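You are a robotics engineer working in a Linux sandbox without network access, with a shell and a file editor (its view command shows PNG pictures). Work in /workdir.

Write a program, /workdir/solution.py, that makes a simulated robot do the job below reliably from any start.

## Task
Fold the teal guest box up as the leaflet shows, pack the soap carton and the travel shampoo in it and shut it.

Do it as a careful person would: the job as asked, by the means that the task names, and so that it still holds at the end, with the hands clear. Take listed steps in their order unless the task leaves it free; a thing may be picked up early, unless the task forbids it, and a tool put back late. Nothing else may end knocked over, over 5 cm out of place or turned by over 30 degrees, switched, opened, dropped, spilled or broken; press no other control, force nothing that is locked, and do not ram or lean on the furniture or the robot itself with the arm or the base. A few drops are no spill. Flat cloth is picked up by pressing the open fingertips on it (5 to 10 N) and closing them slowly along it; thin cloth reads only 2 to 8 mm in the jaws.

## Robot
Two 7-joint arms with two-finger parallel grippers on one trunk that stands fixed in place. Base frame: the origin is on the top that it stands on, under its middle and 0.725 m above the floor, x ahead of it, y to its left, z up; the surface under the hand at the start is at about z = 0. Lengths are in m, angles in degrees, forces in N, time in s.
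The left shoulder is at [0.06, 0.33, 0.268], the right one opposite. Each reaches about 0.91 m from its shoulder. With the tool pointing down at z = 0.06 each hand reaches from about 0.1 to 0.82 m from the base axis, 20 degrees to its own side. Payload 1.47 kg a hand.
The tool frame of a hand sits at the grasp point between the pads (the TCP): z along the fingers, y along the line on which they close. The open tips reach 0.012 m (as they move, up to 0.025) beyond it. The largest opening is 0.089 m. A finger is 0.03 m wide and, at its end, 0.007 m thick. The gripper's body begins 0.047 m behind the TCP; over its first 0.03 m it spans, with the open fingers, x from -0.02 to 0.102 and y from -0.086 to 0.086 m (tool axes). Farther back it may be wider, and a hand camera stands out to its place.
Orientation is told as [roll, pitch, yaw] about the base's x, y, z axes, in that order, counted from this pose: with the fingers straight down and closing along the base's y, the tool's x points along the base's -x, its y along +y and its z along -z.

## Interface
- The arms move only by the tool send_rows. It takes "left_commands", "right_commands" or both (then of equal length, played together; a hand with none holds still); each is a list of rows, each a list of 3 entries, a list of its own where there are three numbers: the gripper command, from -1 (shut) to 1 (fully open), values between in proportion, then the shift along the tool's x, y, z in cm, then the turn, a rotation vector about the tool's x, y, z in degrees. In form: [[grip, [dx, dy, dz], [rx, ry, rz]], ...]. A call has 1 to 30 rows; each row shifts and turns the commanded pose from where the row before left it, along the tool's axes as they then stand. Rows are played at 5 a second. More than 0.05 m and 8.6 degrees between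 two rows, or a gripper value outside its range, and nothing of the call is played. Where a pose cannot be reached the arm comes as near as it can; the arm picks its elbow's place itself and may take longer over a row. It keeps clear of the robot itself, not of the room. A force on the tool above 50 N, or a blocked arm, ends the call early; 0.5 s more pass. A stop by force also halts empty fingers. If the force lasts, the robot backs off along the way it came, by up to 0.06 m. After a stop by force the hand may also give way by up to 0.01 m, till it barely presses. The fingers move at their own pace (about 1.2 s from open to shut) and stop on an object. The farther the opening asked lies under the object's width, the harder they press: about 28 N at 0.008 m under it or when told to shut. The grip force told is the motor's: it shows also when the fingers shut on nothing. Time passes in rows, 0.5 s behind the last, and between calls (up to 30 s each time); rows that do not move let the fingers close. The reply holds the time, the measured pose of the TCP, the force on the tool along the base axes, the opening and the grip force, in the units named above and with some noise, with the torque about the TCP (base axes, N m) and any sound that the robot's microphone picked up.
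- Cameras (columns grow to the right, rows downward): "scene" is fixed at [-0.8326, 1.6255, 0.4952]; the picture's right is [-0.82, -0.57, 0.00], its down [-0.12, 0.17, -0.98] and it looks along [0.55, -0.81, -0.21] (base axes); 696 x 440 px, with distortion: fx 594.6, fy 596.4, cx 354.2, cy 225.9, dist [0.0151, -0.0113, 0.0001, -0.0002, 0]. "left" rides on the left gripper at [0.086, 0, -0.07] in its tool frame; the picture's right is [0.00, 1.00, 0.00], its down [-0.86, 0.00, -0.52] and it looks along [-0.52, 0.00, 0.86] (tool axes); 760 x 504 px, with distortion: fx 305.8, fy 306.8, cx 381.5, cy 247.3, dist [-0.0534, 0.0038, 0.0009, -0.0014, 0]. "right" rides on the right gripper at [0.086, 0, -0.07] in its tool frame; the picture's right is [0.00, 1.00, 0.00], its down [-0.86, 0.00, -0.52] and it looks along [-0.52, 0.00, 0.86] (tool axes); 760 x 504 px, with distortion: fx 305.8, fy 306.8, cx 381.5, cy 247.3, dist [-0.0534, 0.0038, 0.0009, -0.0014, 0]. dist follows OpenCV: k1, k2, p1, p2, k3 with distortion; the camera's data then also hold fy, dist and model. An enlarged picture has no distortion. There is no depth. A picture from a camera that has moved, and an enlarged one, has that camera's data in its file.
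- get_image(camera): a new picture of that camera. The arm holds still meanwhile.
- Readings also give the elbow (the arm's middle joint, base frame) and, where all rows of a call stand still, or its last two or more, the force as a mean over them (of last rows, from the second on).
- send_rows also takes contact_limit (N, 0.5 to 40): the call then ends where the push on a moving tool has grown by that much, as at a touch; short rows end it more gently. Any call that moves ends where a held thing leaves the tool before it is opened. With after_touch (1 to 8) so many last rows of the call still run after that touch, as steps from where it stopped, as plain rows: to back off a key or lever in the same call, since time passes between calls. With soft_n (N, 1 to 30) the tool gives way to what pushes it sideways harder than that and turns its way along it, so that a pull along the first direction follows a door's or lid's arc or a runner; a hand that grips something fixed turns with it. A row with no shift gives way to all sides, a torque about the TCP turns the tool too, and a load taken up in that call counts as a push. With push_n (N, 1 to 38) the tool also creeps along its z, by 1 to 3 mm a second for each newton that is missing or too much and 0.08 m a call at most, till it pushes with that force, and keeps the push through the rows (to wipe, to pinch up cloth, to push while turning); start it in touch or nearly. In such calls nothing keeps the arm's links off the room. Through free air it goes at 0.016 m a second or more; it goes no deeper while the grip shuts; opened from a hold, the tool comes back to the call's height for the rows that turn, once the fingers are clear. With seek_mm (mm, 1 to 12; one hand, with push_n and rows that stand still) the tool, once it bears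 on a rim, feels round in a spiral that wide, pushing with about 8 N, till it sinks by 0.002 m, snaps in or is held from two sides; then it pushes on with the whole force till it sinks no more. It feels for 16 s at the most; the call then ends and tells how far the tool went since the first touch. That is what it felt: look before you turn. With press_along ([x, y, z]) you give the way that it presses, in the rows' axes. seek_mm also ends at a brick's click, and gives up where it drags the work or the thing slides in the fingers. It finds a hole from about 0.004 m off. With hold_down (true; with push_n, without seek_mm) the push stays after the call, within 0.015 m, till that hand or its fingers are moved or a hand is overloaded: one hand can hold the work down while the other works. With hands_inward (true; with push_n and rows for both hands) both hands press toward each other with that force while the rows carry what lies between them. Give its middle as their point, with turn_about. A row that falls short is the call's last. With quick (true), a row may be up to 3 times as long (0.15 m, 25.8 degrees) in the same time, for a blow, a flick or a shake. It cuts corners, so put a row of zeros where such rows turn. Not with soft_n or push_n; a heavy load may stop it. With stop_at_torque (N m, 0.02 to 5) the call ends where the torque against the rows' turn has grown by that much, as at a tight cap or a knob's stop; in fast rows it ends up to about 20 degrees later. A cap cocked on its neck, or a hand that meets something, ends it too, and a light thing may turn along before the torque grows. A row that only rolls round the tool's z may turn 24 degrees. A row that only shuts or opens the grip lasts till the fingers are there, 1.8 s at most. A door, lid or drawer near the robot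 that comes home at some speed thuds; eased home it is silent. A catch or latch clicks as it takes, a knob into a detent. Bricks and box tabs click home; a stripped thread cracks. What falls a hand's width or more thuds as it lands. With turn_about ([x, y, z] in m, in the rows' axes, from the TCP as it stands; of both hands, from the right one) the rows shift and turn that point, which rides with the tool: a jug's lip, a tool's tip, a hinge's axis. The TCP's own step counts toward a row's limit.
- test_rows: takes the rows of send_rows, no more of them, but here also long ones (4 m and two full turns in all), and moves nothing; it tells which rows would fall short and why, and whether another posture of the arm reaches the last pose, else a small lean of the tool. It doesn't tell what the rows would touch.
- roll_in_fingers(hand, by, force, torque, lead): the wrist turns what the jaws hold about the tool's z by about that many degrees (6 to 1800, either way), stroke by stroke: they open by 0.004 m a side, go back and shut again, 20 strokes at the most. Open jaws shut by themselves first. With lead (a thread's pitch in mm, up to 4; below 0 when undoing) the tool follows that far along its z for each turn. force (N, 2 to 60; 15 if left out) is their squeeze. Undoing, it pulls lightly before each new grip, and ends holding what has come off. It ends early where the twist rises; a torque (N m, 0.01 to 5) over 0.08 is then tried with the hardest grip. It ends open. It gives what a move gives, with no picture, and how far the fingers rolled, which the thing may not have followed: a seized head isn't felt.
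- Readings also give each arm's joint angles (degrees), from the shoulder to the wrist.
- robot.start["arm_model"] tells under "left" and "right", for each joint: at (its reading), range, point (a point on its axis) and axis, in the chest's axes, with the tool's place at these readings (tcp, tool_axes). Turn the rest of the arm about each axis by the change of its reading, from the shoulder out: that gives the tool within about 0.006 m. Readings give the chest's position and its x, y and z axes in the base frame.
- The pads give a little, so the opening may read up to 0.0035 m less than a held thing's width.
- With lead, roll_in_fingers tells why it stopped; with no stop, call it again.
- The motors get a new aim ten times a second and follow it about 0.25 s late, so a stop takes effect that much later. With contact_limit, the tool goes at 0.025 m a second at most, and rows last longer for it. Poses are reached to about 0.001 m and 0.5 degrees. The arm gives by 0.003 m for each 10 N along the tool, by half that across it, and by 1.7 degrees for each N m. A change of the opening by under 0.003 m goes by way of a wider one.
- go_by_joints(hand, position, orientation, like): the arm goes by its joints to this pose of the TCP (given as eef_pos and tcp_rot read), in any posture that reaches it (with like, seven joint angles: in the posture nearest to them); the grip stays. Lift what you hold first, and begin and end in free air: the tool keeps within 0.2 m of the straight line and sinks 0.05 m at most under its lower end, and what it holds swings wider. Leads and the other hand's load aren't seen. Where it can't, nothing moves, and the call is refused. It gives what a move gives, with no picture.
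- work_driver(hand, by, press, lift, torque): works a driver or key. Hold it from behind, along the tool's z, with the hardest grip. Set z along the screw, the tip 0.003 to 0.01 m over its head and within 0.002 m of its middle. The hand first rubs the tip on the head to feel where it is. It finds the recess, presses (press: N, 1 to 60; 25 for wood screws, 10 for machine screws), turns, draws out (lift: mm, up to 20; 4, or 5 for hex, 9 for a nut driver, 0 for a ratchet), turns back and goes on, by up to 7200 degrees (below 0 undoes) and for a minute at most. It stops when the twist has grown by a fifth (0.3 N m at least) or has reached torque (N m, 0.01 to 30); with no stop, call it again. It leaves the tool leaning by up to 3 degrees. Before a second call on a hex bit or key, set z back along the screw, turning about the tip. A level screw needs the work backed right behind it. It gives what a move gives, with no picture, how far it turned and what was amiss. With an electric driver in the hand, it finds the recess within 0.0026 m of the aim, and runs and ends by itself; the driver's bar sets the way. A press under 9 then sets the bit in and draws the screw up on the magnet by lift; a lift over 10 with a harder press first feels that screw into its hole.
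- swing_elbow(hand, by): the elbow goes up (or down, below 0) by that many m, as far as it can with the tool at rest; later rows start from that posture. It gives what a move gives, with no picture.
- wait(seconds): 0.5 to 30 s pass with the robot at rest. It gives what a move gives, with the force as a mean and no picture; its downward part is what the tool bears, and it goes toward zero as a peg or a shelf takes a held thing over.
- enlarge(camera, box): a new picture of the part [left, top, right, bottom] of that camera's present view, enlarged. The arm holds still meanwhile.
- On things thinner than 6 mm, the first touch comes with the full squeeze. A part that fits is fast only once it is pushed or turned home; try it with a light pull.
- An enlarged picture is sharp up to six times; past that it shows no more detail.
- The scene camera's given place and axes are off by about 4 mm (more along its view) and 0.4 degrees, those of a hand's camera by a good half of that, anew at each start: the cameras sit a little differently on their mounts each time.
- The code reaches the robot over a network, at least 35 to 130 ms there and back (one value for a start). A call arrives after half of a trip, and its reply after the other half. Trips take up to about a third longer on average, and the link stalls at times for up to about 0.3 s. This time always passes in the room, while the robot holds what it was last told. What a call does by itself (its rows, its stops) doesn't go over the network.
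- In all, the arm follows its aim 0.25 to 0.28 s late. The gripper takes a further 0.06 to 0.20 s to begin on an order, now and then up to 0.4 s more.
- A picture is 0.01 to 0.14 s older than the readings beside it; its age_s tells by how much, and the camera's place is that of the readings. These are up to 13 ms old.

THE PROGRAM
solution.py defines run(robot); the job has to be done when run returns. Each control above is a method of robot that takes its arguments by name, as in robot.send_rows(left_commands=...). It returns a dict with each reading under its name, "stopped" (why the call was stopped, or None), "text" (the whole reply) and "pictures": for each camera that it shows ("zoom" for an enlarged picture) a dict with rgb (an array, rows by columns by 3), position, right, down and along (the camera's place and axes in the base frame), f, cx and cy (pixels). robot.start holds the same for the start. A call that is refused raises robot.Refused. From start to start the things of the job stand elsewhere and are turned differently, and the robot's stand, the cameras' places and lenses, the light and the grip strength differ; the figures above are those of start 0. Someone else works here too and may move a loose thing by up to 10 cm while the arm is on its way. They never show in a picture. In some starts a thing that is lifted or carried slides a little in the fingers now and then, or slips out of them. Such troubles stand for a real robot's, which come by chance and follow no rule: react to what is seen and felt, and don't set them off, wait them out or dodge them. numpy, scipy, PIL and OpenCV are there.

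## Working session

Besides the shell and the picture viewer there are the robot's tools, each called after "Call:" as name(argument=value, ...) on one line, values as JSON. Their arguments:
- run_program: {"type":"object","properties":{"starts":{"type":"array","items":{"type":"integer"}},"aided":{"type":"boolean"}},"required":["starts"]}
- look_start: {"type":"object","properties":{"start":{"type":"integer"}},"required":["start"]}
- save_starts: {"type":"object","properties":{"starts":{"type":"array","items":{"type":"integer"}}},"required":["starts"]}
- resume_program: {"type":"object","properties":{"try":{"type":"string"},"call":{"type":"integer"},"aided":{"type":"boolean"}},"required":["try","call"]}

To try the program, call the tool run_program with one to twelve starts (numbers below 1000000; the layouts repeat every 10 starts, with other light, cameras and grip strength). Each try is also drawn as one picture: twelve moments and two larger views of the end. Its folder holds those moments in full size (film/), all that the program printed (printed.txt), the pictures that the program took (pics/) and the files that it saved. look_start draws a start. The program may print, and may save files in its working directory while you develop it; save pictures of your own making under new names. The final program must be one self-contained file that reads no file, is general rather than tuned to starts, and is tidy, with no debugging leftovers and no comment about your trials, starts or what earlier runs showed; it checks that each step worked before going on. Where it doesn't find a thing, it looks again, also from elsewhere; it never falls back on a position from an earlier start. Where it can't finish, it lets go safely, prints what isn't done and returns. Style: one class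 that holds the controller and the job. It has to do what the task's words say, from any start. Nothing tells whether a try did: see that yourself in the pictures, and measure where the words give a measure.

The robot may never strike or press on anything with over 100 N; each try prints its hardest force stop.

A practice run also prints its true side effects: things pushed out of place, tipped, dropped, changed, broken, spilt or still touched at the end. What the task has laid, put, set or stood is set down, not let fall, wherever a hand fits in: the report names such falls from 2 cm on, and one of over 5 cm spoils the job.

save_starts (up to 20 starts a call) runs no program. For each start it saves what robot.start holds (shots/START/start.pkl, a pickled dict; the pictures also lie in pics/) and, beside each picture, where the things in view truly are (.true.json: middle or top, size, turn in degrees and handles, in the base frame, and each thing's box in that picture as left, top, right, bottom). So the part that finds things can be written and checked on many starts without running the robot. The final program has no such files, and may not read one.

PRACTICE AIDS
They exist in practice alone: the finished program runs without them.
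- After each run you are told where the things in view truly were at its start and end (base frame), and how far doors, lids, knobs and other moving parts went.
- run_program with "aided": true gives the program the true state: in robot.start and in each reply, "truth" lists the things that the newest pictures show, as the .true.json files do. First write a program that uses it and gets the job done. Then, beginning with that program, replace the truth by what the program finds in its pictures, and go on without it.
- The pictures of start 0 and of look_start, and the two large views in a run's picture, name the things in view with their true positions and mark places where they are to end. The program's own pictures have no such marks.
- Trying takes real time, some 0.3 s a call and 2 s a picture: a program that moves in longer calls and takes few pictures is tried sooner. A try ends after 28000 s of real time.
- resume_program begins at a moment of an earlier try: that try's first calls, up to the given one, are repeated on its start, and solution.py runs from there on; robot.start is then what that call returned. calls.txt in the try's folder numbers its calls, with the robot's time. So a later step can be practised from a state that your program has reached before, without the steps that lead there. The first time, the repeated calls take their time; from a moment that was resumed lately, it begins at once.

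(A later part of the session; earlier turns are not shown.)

```bash
cd /workdir; cat dev/src/90_dbg.py dev/build.py
```

```text
    # ---- dev only
    def dbg_init(self):
        import time, pickle
        np.set_printoptions(precision=4, suppress=True, linewidth=200)
        self.t0 = time.time(); self.shots = []; self.truth = {}; self.verbose = True
        self.scene = self.robot.start.get('pictures', {}).get('scene'); self.press = ''
        job = self
        class Count:
            def __init__(s, r): s.r = r; s.start = r.start; s.Refused = r.Refused; s.n = CALL0
            def __getattr__(s, k):
                f = getattr(s.r, k)
                def g(**kw):
                    s.n += 1; r = f(**kw); job.note(r); return r
                return g
        self.robot = Count(self.robot); self.note(self.robot.start)
    def note(self, r):
        for t in r.get('truth', []): self.truth[t['name'].replace('teal guest box ', '')] = t
        for l in r.get('text', '').split('\n'):
            if l.startswith('hardest press') and l != self.press: self.press = l; print('!!!!', l)
    def dbg_row(self, paths, options):
        import time, sys
        f = sys._getframe(1); names = []
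        while f and len(names) < 3:
            if f.f_code.co_name not in ('play', 'move', '<lambda>', 'run'): names.append(f.f_code.co_name)
            f = f.f_back
            if f and f.f_code.co_name == 'run': break
        for h in paths:
            m = self.measured(h, self.aim[h].gap); e = 1000 * (m.tip - self.aim[h].tip)
            ea = np.degrees(np.linalg.norm(Rotation.from_matrix(m.axes.T @ self.aim[h].axes).as_rotvec()))
            loc = '' if self.centre is None else np.round(1000 * self.axes.T @ (m.tip - self.centre), 1)
            c = self.crowding(h, self.joints(h))
            print(f"[{self.robot.n} {self.reply['clock']:.0f}s] {'<'.join(names)} {h[0]} p={m.tip.round(3)} b={loc} e={e.round(1)}/{ea:.0f} F={self.reply[h+'_ft_force']} w={1000*self.width(h):.1f}"
                  + (f" CROWD{c.argmax()}={c.max():.3f}" if c.max() > 0.004 else '') + (f" {options}" if 'joints' in options else ''), (self.reply['stopped'] or '')[:110],
                  *[l for l in self.reply['text'].split('\n') if any(w in l for w in ('sound', 'short', 'heard', 'click'))])
    def true_box(self):
        t = self.truth['teal guest box']; self.set_frame(t['centre'], t['yaw'])
    def peek(self, tag='', cam='scene', at=None, half=0.2):
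        if cam == 'scene':
            if self.scene is None: self.scene = self.robot.get_image(camera='scene')['pictures']['scene']
            c = self.scene; P = self.at(0, 0, 40) if at is None else at
            d = P - np.array(c['position']); z = d @ c['along']; q = (c['f'] * (d @ c['right']) / z + c['cx'], c['f'] * (d @ c['down']) / z + c['cy'])
            w = half * c['f'] / np.linalg.norm(d); H, W = c['rgb'].shape[:2]
            r = self.robot.enlarge(camera='scene', box=[int(x) for x in (max(0, q[0] - w), max(0, q[1] - w * .63), min(W, q[0] + w), min(H, q[1] + w * .63))]); rgb = r['pictures']['zoom']['rgb']
        else:
            r = self.robot.get_image(camera=cam); rgb = r['pictures'][cam]['rgb']
        self.show(rgb, tag); self.angles(r, tag)
    def angles(self, r, tag=''):
        o = []
        for t in sorted(r.get('truth', []), key=lambda t: t['name']):
            n = t['name'].split()
            if 'now' in t and abs(t['now']) > 1.5: o.append(''.join(w[0] for w in n[3:]).upper() + ('g' if n[-1] == 'wing' else '') + f"={t['now']:.0f}")
            if t['name'] == 'teal guest box': o.insert(0, f"box={t['centre']} yaw={t['yaw']} tilt={t['tilt']}")
        print(f'   <{self.robot.n}> {tag}:', ' '.join(o))
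    def show(self, rgb, tag):
        from PIL import Image
        im = cv2.resize(np.ascontiguousarray(rgb), (500, 316), interpolation=cv2.INTER_AREA); cv2.putText(im, f'{self.robot.n} {tag}', (5, 20), 0, 0.6, (255, 0, 0), 2); self.shots.append(im)
        k = (len(self.shots) - 1) // 12; ims = self.shots[12 * k:]; ims = ims + [ims[0] * 0] * (-len(ims) % 3)
        Image.fromarray(np.vstack([np.hstack(ims[i:i + 3]) for i in range(0, len(ims), 3)])).save(f'sheet{k}.png')
    def checkpoint(self, tag):
        import pickle
        keep = {k: v for k, v in self.__dict__.items() if k not in ('robot', 'shots', 't0')}
        pickle.dump(keep, open(f'ck_{self.robot.n}.pkl', 'wb')); print(f'== checkpoint {tag}: call {self.robot.n}')
    def restore(self):
        import pickle
        if CKPT:
            keep = pickle.load(open(CKPT, 'rb')); self.__dict__.update(keep); self.robot.n = CALL0

#!/usr/bin/env python3
"""build.py main.py [try call] : dev build;  build.py --final : final build"""
import sys,glob,os,re
os.chdir('/workdir')
final=sys.argv[1]=='--final'
out=''
for f in sorted(glob.glob('dev/src/[0-8]*.py')): out+=open(f).read()
if final:
    out=''.join(l for l in out.splitlines(True) if not l.rstrip().endswith('#dbg'))
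    out=out.rstrip('\n')+'\n\n\ndef run(robot):\n    Job(robot).do()\n'
else:
    out+=open('dev/src/90_dbg.py').read()
    ck,c0='',0
    if len(sys.argv)>2:
        c0=int(sys.argv[3]); ck=f'/workdir/runs/{sys.argv[2]}/ck_{c0}.pkl'; assert os.path.exists(ck),ck
    out+=f'\nCKPT={ck!r}; CALL0={c0}\n'+open(sys.argv[1]).read()
open('solution.py','w').write(out); compile(out,'solution.py','exec'); print(len(out.splitlines()),'lines')
```

```bash
cd /workdir; ls pics start0/pics runs | head -80; cat dev/e.py | head -60; python3 -c "
import json
t=json.load(open('shots/5/pics/000_scene.true.json')) if __import__('os').path.exists('shots/5/pics/000_scene.true.json') else None
print(t if t else __import__('os').listdir('shots/5'))
" | cut -c1-3500
```

```text
pics:

runs:
002_start3
003_start3
004_start1
005_start1
006_start1
007_start1
008_start1
009_start1
010_start1
011_start1
012_start1
013_start1
014_start5
015_start0
015_start4
015_start6
015_start9
016_start15
016_start25
016_start35
016_start5

start0/pics:
000_left.json
000_left.png
000_right.json
000_right.png
000_scene.json
000_scene.png
import os
def run(robot):
    j=Job(robot); j.true_box(); var=int(os.getcwd().split('start')[-1])//10
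    push,last,usepush=[(15,0.067,True),(10,0.067,True),(15,0.067,False),(20,0.063,True)][var]
    h='left'; U,V,_=j.axes.T; hinge=j.at(-88.5,82); out=-U; L=0.0545; cam=V
    along=np.cross(out,Z); gap=0.087
    def pose(phi,w,bias=0.0):
        th=np.degrees(np.arcsin(min(1,w*sind(max(phi,0))/L)))
        pad=hinge+out*(L*cosd(th)+bias)+Z*(L*sind(th)+0.004*sind(max(phi,0))+0.002*min(1,max(phi+1.3,0)/5))
        Q=turn(along,phi); return Pose(pad-Q@out*w/2,Q@tool(cam),w)
    j.travel(h,pose(-1.3,gap,0.004)._replace(tip=pose(-1.3,gap,0.004).tip+Z*0.008),0.1)
    j.touch_down(h); z0=j.aim[h].tip[2]
    j.play({h:[j.aim[h]]*5},push_n=push); print(j.reply[h+'_ft_torque'])
    off=j.aim[h].tip-pose(-1.3,gap,0.004).tip; print('off',off*1000)
    sh=lambda P: P._replace(tip=P.tip+off)
    j.play({h:[sh(pose(-1.3,0.0825,0.0))]*2+[sh(pose(-1.3,0.077,-0.001))]*4},push_n=push); print(j.reply[h+'_ft_torque'],j.reply[h+'_gripper_force'])
    off=j.aim[h].tip-pose(-1.3,0.077,-0.001).tip; print('off',off*1000)
    path=[]
    for phi in np.arange(1,36.1,2.5):
        w=0.077 if phi<12 else 0.0735 if phi<22 else 0.070 if phi<30 else last
        path.append(sh(pose(phi,w,-0.001)))
    kw=dict(push_n=push) if usepush else {}
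    j.play({h:path},**kw); print(j.reply['text'] if var==0 else '')
    j.peek('rolled',at=hinge,half=0.12)
    j.move(h,j.shifted(h,Z*0.006+out*0.002)); j.move(h,j.shifted(h,Z*0.03+out*0.01))
    j.peek('released',at=hinge,half=0.12)
{'time_s': 0.0, 'things': [{'name': 'teal guest box', 'centre': [0.153, -0.119, 0.001], 'size': [0.181, 0.117, 0.002], 'yaw': -97.0, 'tilt': 0, 'foot_top_z': [0.0, 0.002], 'box': [366, 219, 446, 272]}, {'name': 'soap carton', 'centre': [0.199, -0.556, 0.012], 'size': [0.082, 0.052, 0.024], 'yaw': -81.0, 'tilt': 0, 'foot_top_z': [0.0, 0.024], 'box': [304, 342, 346, 387]}, {'name': 'teal guest box inside', 'top': [0.157, -0.12, 0.002], 'size': [0.142, 0.091], 'yaw': -97.0}, {'name': 'travel shampoo', 'centre': [0.109, 0.173, 0.011], 'size': [0.103, 0.042, 0.022], 'yaw': 95.0, 'tilt': 0, 'foot_top_z': [0.0, 0.022], 'box': [428, 171, 450, 195]}, {'name': 'teal guest box left lid wing', 'centre': [0.341, -0.039, 0.001], 'handles': [[0.356, -0.02, 0.001]], 'moves': 'turns', 'axis': [0.99, -0.13, 0.0], 'pivot': [0.335, -0.06, 0.001], 'now': 0.0, 'shut_open': [90.0, 0.0], 'box': [465, 243, 507, 264]}, {'name': 'teal guest box tuck flap', 'centre': [0.408, -0.153, 0.001], 'handles': [[0.426, -0.155, 0.001]], 'moves': 'turns', 'axis': [-0.13, -0.99, 0.0], 'pivot': [0.382, -0.149, 0.001], 'now': -0.0, 'shut_open': [90.0, 0.0], 'box': [472, 265, 522, 309]}, {'name': 'teal guest box lid', 'centre': [0.325, -0.142, 0.001], 'moves': 'turns', 'axis': [-0.13, -0.99, 0.0], 'pivot': [0.268, -0.134, 0.001], 'now': -0.0, 'shut_open': [90.0, 0.0], 'box': [428, 246, 506, 302]}, {'name': 'teal guest box left back ear', 'centre': [0.253, -0.017, 0.001], 'handles': [[0.252, 0.004, 0.001]], 'moves': 'turns', 'axis': [0.99, -0.13, 0.0], 'pivot': [0.252, -0.043, 0.001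], 'now': 0.0, 'shut_open': [90.0, 0.0], 'box': [447, 227, 470, 244]}, {'name': 'teal guest box back wall', 'centre': [0.24, -0.131, 0.001], 'moves': 'turns', 'axis': [-0.13, -0.99, 0.0], 'pivot': [0.211, -0.127, 0.001], 'now': -0.0, 'shut_open': [90.0, 0.0], 'box': [406, 236, 465, 282]}, {'name': 'teal guest box left outer wall', 'centre': [0.168, 0.0, 0.001], 'moves': 'turns', 'axis': [0.99, -0.13, 0.0], 'pivot': [0.165, -0.029, 0.001], 'now': -0.0, 'shut_open': [90.0, 0.0], 'box': [409, 209, 459, 235]}, {'name': 'teal guest box left wall top', 'centre': [0.172, 0.031, 0.001], 'moves': 'turns', 'axis': [0.99, -0.13, 0.0], 'pivot': [0.172, 0.028, 0.001], 'now': 0.0, 'shut_open': [90.0, 0.0], 'box': [422, 208, 458, 224]}, {'name': 'teal guest box right lid wing', 'centre': [0.314, -0.246, 0.001], 'handles': [[0.323, -0.267, 0.001]], 'moves': 'turns', 'axis': [-0.99, 0.13, 0.0], 'pivot': [0.314, -0.224, 0.001], 'now': 0.0, 'shut_open': [90.0, 0.0], 'box': [427, 281, 469, 310]}, {'name': 'teal guest box left inner wall', 'centre': [0.176, 0.061, 0.001], 'handles': [[0.179, 0.082, 0.001]], 'moves': 'turns', 'axis': [0.99, -0.13, 0.0], 'pivot': [0.173, 0.033, 0.001], 'now': 0.0, 'shut_open': [90.0, 0.0], 'box': [423, 199, 468, 223]}, {'name': 'teal guest box right back ear', 'centre': [0.223, -0.244, 0.001], 'handles': [[0.217, -0.264, 0.001]], 'moves': 'turns', 'axis': [-0.99, 0.13, 0.0], 'pivot': [0.229, -0.218, 0.001], 'now': 0.0, 'shut_open': [90.0, 0.0], 'box': [394, 272, 426, 291]}, {'name': 'teal guest box left front ear', 'centre': [0.082, 0.005, 0.001], 'handles': [[0.089, 0.025, 0.001]], 'moves': 'turns', 'axis': [0.99, -0.13, 0.0], 'pivot': [0.077, -0.02, 0.001], 'now': -0.0, 'shut_open': [90.0, 0.0], 'box': [391, 204, 418, 219]}, {'name': 'teal guest box right outer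 wall', 'centre': [0.137, -0.238, 0.001], 'moves': 'turns', 'axis': [-0.99, 0.13, 0.0], 'pivot': [0.141, -0.209, 0.001], 'now': -0.
```

View /workdir/start0/pics/000_scene.png

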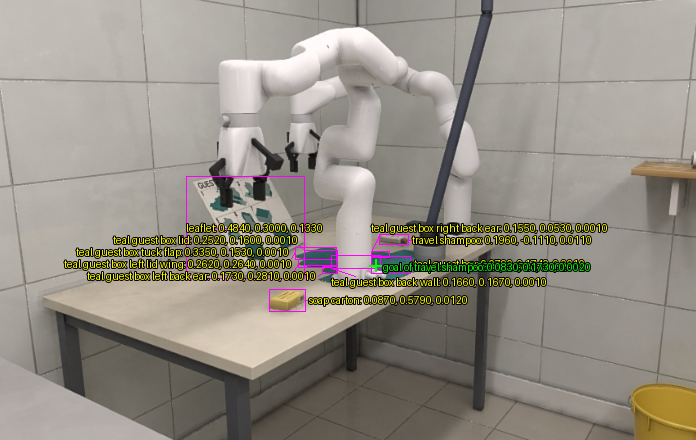

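```bash
cd /workdir; ls runs/016_start5 runs/016_start5/* | head -50; ls shots/1 shots/1/pics
```

```text
runs/016_start5/calls.txt
runs/016_start5/film.png
runs/016_start5/printed.txt
runs/016_start5/sheet0.png
runs/016_start5/solution.py

runs/016_start5:
calls.txt
film
film.png
pics
printed.txt
sheet0.png
solution.py

runs/016_start5/film:
00_0s.png
01_0s.png
02_6s.png
03_6s.png
04_6s.png
05_6s.png
06_14s.png
07_14s.png
08_14s.png
09_14s.png
10_16s.png
11_16s.png

runs/016_start5/pics:
000_left.json
000_left.png
000_right.json
000_right.png
000_scene.json
000_scene.png
008_zoom.json
008_zoom.png
011_zoom.json
011_zoom.png
shots/1:
pics
start.pkl

shots/1/pics:
000_left.json
000_left.png
000_left.true.json
000_right.json
000_right.png
000_right.true.json
000_scene.json
000_scene.png
000_scene.true.json
```

```bash
cd /workdir; grep -l press_along runs/*/solution.py; for r in 010 011; do echo == $r; sed -n '/^def run/,$p' runs/${r}_start1/solution.py | cut -c1-220; tail -n 22 runs/${r}_start1/printed.txt | cut -c1-200; done; python3 - <<'E'
import json,numpy as np
acc={}
for s in range(10):
    for cam in ('scene','left','right'):
        try: t=json.load(open(f'shots/{s}/pics/000_{cam}.true.json'))['things']
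        except: continue
        b=[x for x in t if x['name']=='teal guest box']
        if not b: continue
        b=b[0]; a=np.radians(b['yaw']); R=np.array([[np.cos(a),-np.sin(a),0],[np.sin(a),np.cos(a),0],[0,0,1]])
        for x in t:
            if 'pivot' in x: acc.setdefault(x['name'][15:],[]).append(R.T@(np.array(x['pivot'])-[*b['centre'][:2],0])*1000)
for k,v in sorted(acc.items()): print(k,np.mean(v,0).round(1),len(v))
E
```

```text
runs/010_start1/solution.py
runs/011_start1/solution.py
runs/012_start1/solution.py
runs/014_start5/solution.py
== 010
def run(robot):
    b=B(robot); h='right'; c,Rb=b.box(); W=lambda u,v,z: c+Rb@A(u,v,z)/1000
    U,V,Z=Rb.T; Rr=tool(-Z,-V); b.cmd[h]=(b.cmd[h][0],Rr)
    p=b.cmd[h][0]
    b.go(h,(p-Z*0.001-V*0.002,None),(p-Z*0.001+V*0.015,None),step=0.001,contact_limit=6); b.log('edge',h)
    print(Rb.T@(b.pose(h)[0]-c))
    al=list(Rr.T@V)
    b.go(h,(b.cmd[h][0]-Z*0.0005,None),*[(None,None)]*5,push_n=9,press_along=al); print(Rb.T@(b.pose(h)[0]-c),Rb.T@b.force(h),b.last['stopped'])
    t0=0
    for th in (5,10,20,30):
        t=np.radians(th)
        b.go(h,(b.cmd[h][0]+0.0585*(V*(np.cos(t0)-np.cos(t))+Z*(np.sin(t)-np.sin(t0))),None),step=0.002,push_n=9 if th<25 else 5,press_along=al); print(th,Rb.T@(b.pose(h)[0]-c),Rb.T@b.force(h),b.last['stopped'])
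        t0=t
        b.zoom(W(-40,-110,20),0.12,f'lift {th}')
[1 110s/6r] edge r p=[ 0.29   -0.0162  0.0246] e=[0. 0. 0.] rpy=[0.7, 0.2, 136.1] F=[1.1, -0.1, -0.2] w=0.0003 stopped in row 12 (right hand): the force on the tool changed by as much as was asked; th
[-0.0413 -0.1317  0.0246]
[-0.0417 -0.1315  0.0246] [-0.2299 -9.1191  0.7   ] None
5 [-0.0419 -0.1314  0.0288] [ 0.4175 -8.4939  0.2   ] None
   <5> lift 5: box=[0.224, 0.105, 0.001] yaw=46.0 tilt=0 FW=4
10 [-0.0421 -0.1305  0.0341] [ 0.4746 -9.2728 -0.7   ] None
   <7> lift 10: box=[0.224, 0.105, 0.001] yaw=46.0 tilt=0 FW=10
20 [-0.0421 -0.128   0.0435] [-0.6442 -8.5461  0.6   ] None
   <9> lift 20: box=[0.224, 0.105, 0.001] yaw=46.0 tilt=0 FW=19
30 [-0.0408 -0.1214  0.0535] [ 0.8583  0.5508 -0.2   ] None
   <11> lift 30: box=[0.224, 0.105, 0.001] yaw=46.0 tilt=0 FW=4
== 011
def run(robot):
    b=B(robot); h='right'; c,Rb=b.box(); W=lambda u,v,z: c+Rb@A(u,v,z)/1000
    U,V,Z=Rb.T; Rr=tool(-Z,-V); b.cmd[h]=(b.cmd[h][0],Rr)
    Rl=rot(U,-25)@tool(-Z,V)
    b.go('left',(b.cmd['left'][0]+Z*0.01,None),(W(50,55,40),Rl)); b.go('left',(W(50,55,0),Rl),step=0.004,contact_limit=3)
    b.go('left',*[(None,None)]*8,push_n=25,press_along=list(Rl.T@-Z),hold_down=True); b.log('hold','left')
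    b.go(h,(W(-45,-140,50),None),(W(-45,-140,25),None),step=0.01)
    b.go(h,(W(-45,-120,25),None),step=0.001,contact_limit=6); b.log('edge',h)
    al=list(Rr.T@V)
    b.go(h,*[(None,None)]*4,push_n=9,press_along=al)
    p=b.cmd[h][0]; t0=np.radians(4)
    b.go(h,*[(p+0.0585*(V*(np.cos(t0)-np.cos(t))+Z*(np.sin(t)-np.sin(t0))),None) for t in np.radians(np.arange(6,36,2))],push_n=9,press_along=al); print(Rb.T@(b.pose(h)[0]-c),Rb.T@b.force(h),b.last['stopped'])
    cen=W(-20,-70,20)
    b.zoom(cen,0.15,'lift')
    def at(th,r):
        t=np.radians(th); return W(-45,-58.3-r*np.cos(t)-np.sin(t)-15,1+r*np.sin(t)-np.cos(t)+24.5)
    b.go(h,(W(-45,-135,50),None),step=0.005); b.zoom(cen,0.15,'rel')
    for th in (60,90,120,150,172):
        b.go(h,(W(-45,-135,32),None),step=0.01)
        path=[(W(-45,-110,32),None)]+[(at(a,45),None) for a in range(50,th,10)]+[(at(th,45),None)]
        b.go(h,*path,step=0.006); print(th,Rb.T@(b.pose(h)[0]-c),Rb.T@b.force(h),b.last['stopped'])
        b.zoom(cen,0.15,f'fold {th}')
        b.go(h,*path[::-1][1:],step=0.01); b.zoom(cen,0.15,f'rel {th}')
    b.wait(20); b.zoom(cen,0.15,f'later')
[3 122s/6r] hold l p=[0.2137 0.1551 0.0266] e=[0. 0. 0.] rpy=[0.0, 0.1, -44.0] F=[0.9, 0.7, -0.1] w=0.0 stopped in row 2 (left hand): the arm was blocked (arm near the robot's body); the commanded pos
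[5 129s/19r] edge r p=[ 0.2784 -0.0114  0.0247] e=[-0.7 -0.7 -0.3] rpy=[0.5, -0.3, 136.1] F=[1.1, -0.9, 0.6] w=0.0003 
[-0.0455 -0.043   0.0534] [-0.5681 -0.1315 -0.1   ] None
   <9> lift: box=[0.201, 0.13, 0.001] yaw=42.0 tilt=0 FW=6
   <11> rel: box=[0.201, 0.13, 0.001] yaw=42.0 tilt=0 FW=6
60 [-0.046  -0.0962  0.0631] [ 0.0025  0.1414 -0.2   ] None
   <14> fold 60: box=[0.201, 0.13, 0.001] yaw=42.0 tilt=0 FW=6
   <16> rel 60: box=[0.201, 0.13, 0.001] yaw=42.0 tilt=0 FW=6
90 [-0.0452 -0.074   0.0693] [-1.0568  0.2306 -1.3   ] None
   <19> fold 90: box=[0.201, 0.13, 0.001] yaw=42.0 tilt=0 FW=6
   <21> rel 90: box=[0.201, 0.13, 0.001] yaw=42.0 tilt=0 FW=6
120 [-0.0453 -0.052   0.0643] [0.2877 0.2779 0.1   ] None
   <24> fold 120: box=[0.201, 0.13, 0.001] yaw=42.0 tilt=0 FW=6
   <26> rel 120: box=[0.201, 0.13, 0.001] yaw=42.0 tilt=0 FW=6
150 [-0.0456 -0.0339  0.0481] [-0.1537 -0.7045  0.1   ] None
   <29> fold 150: box=[0.201, 0.13, 0.001] yaw=42.0 tilt=0 FW=6
   <31> rel 150: box=[0.201, 0.13, 0.001] yaw=42.0 tilt=0 FW=6
172 [-0.0454 -0.0288  0.0322] [ 0.2729 -0.5705  0.    ] None
   <35> fold 172: box=[0.201, 0.13, 0.001] yaw=42.0 tilt=0 FW=6
   <37> rel 172: box=[0.201, 0.13, 0.001] yaw=42.0 tilt=0 FW=6
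   <39> later: box=[0.201, 0.13, 0.001] yaw=42.0 tilt=0 FW=6
back wall [ 0.2 58.3  1. ] 18
front wall [  0.1 -58.3   1. ] 18
left back ear [-88.2  88.    1. ] 21
left front ear [-88.6 -87.7   1. ] 21
left inner wall [-153.3    0.5    1. ] 21
left lid wing [-81.6 172.9   1. ] 12
left outer wall [-90.6   0.4   1. ] 24
left wall top [-148.8    0.4    1. ] 24
lid [  0.6 116.3   1. ] 12
right back ear [88.8 87.6  1. ] 18
right front ear [ 88.  -88.2   1. ] 15
right inner wall [153.9  -1.    1. ] 9
right lid wing [ 83.2 172.6   1. ] 15
right outer wall [90.7 -0.5  1. ] 18
right wall top [148.9  -0.9   1. ] 12
tuck flap [  0.6 231.    1. ] 12
```

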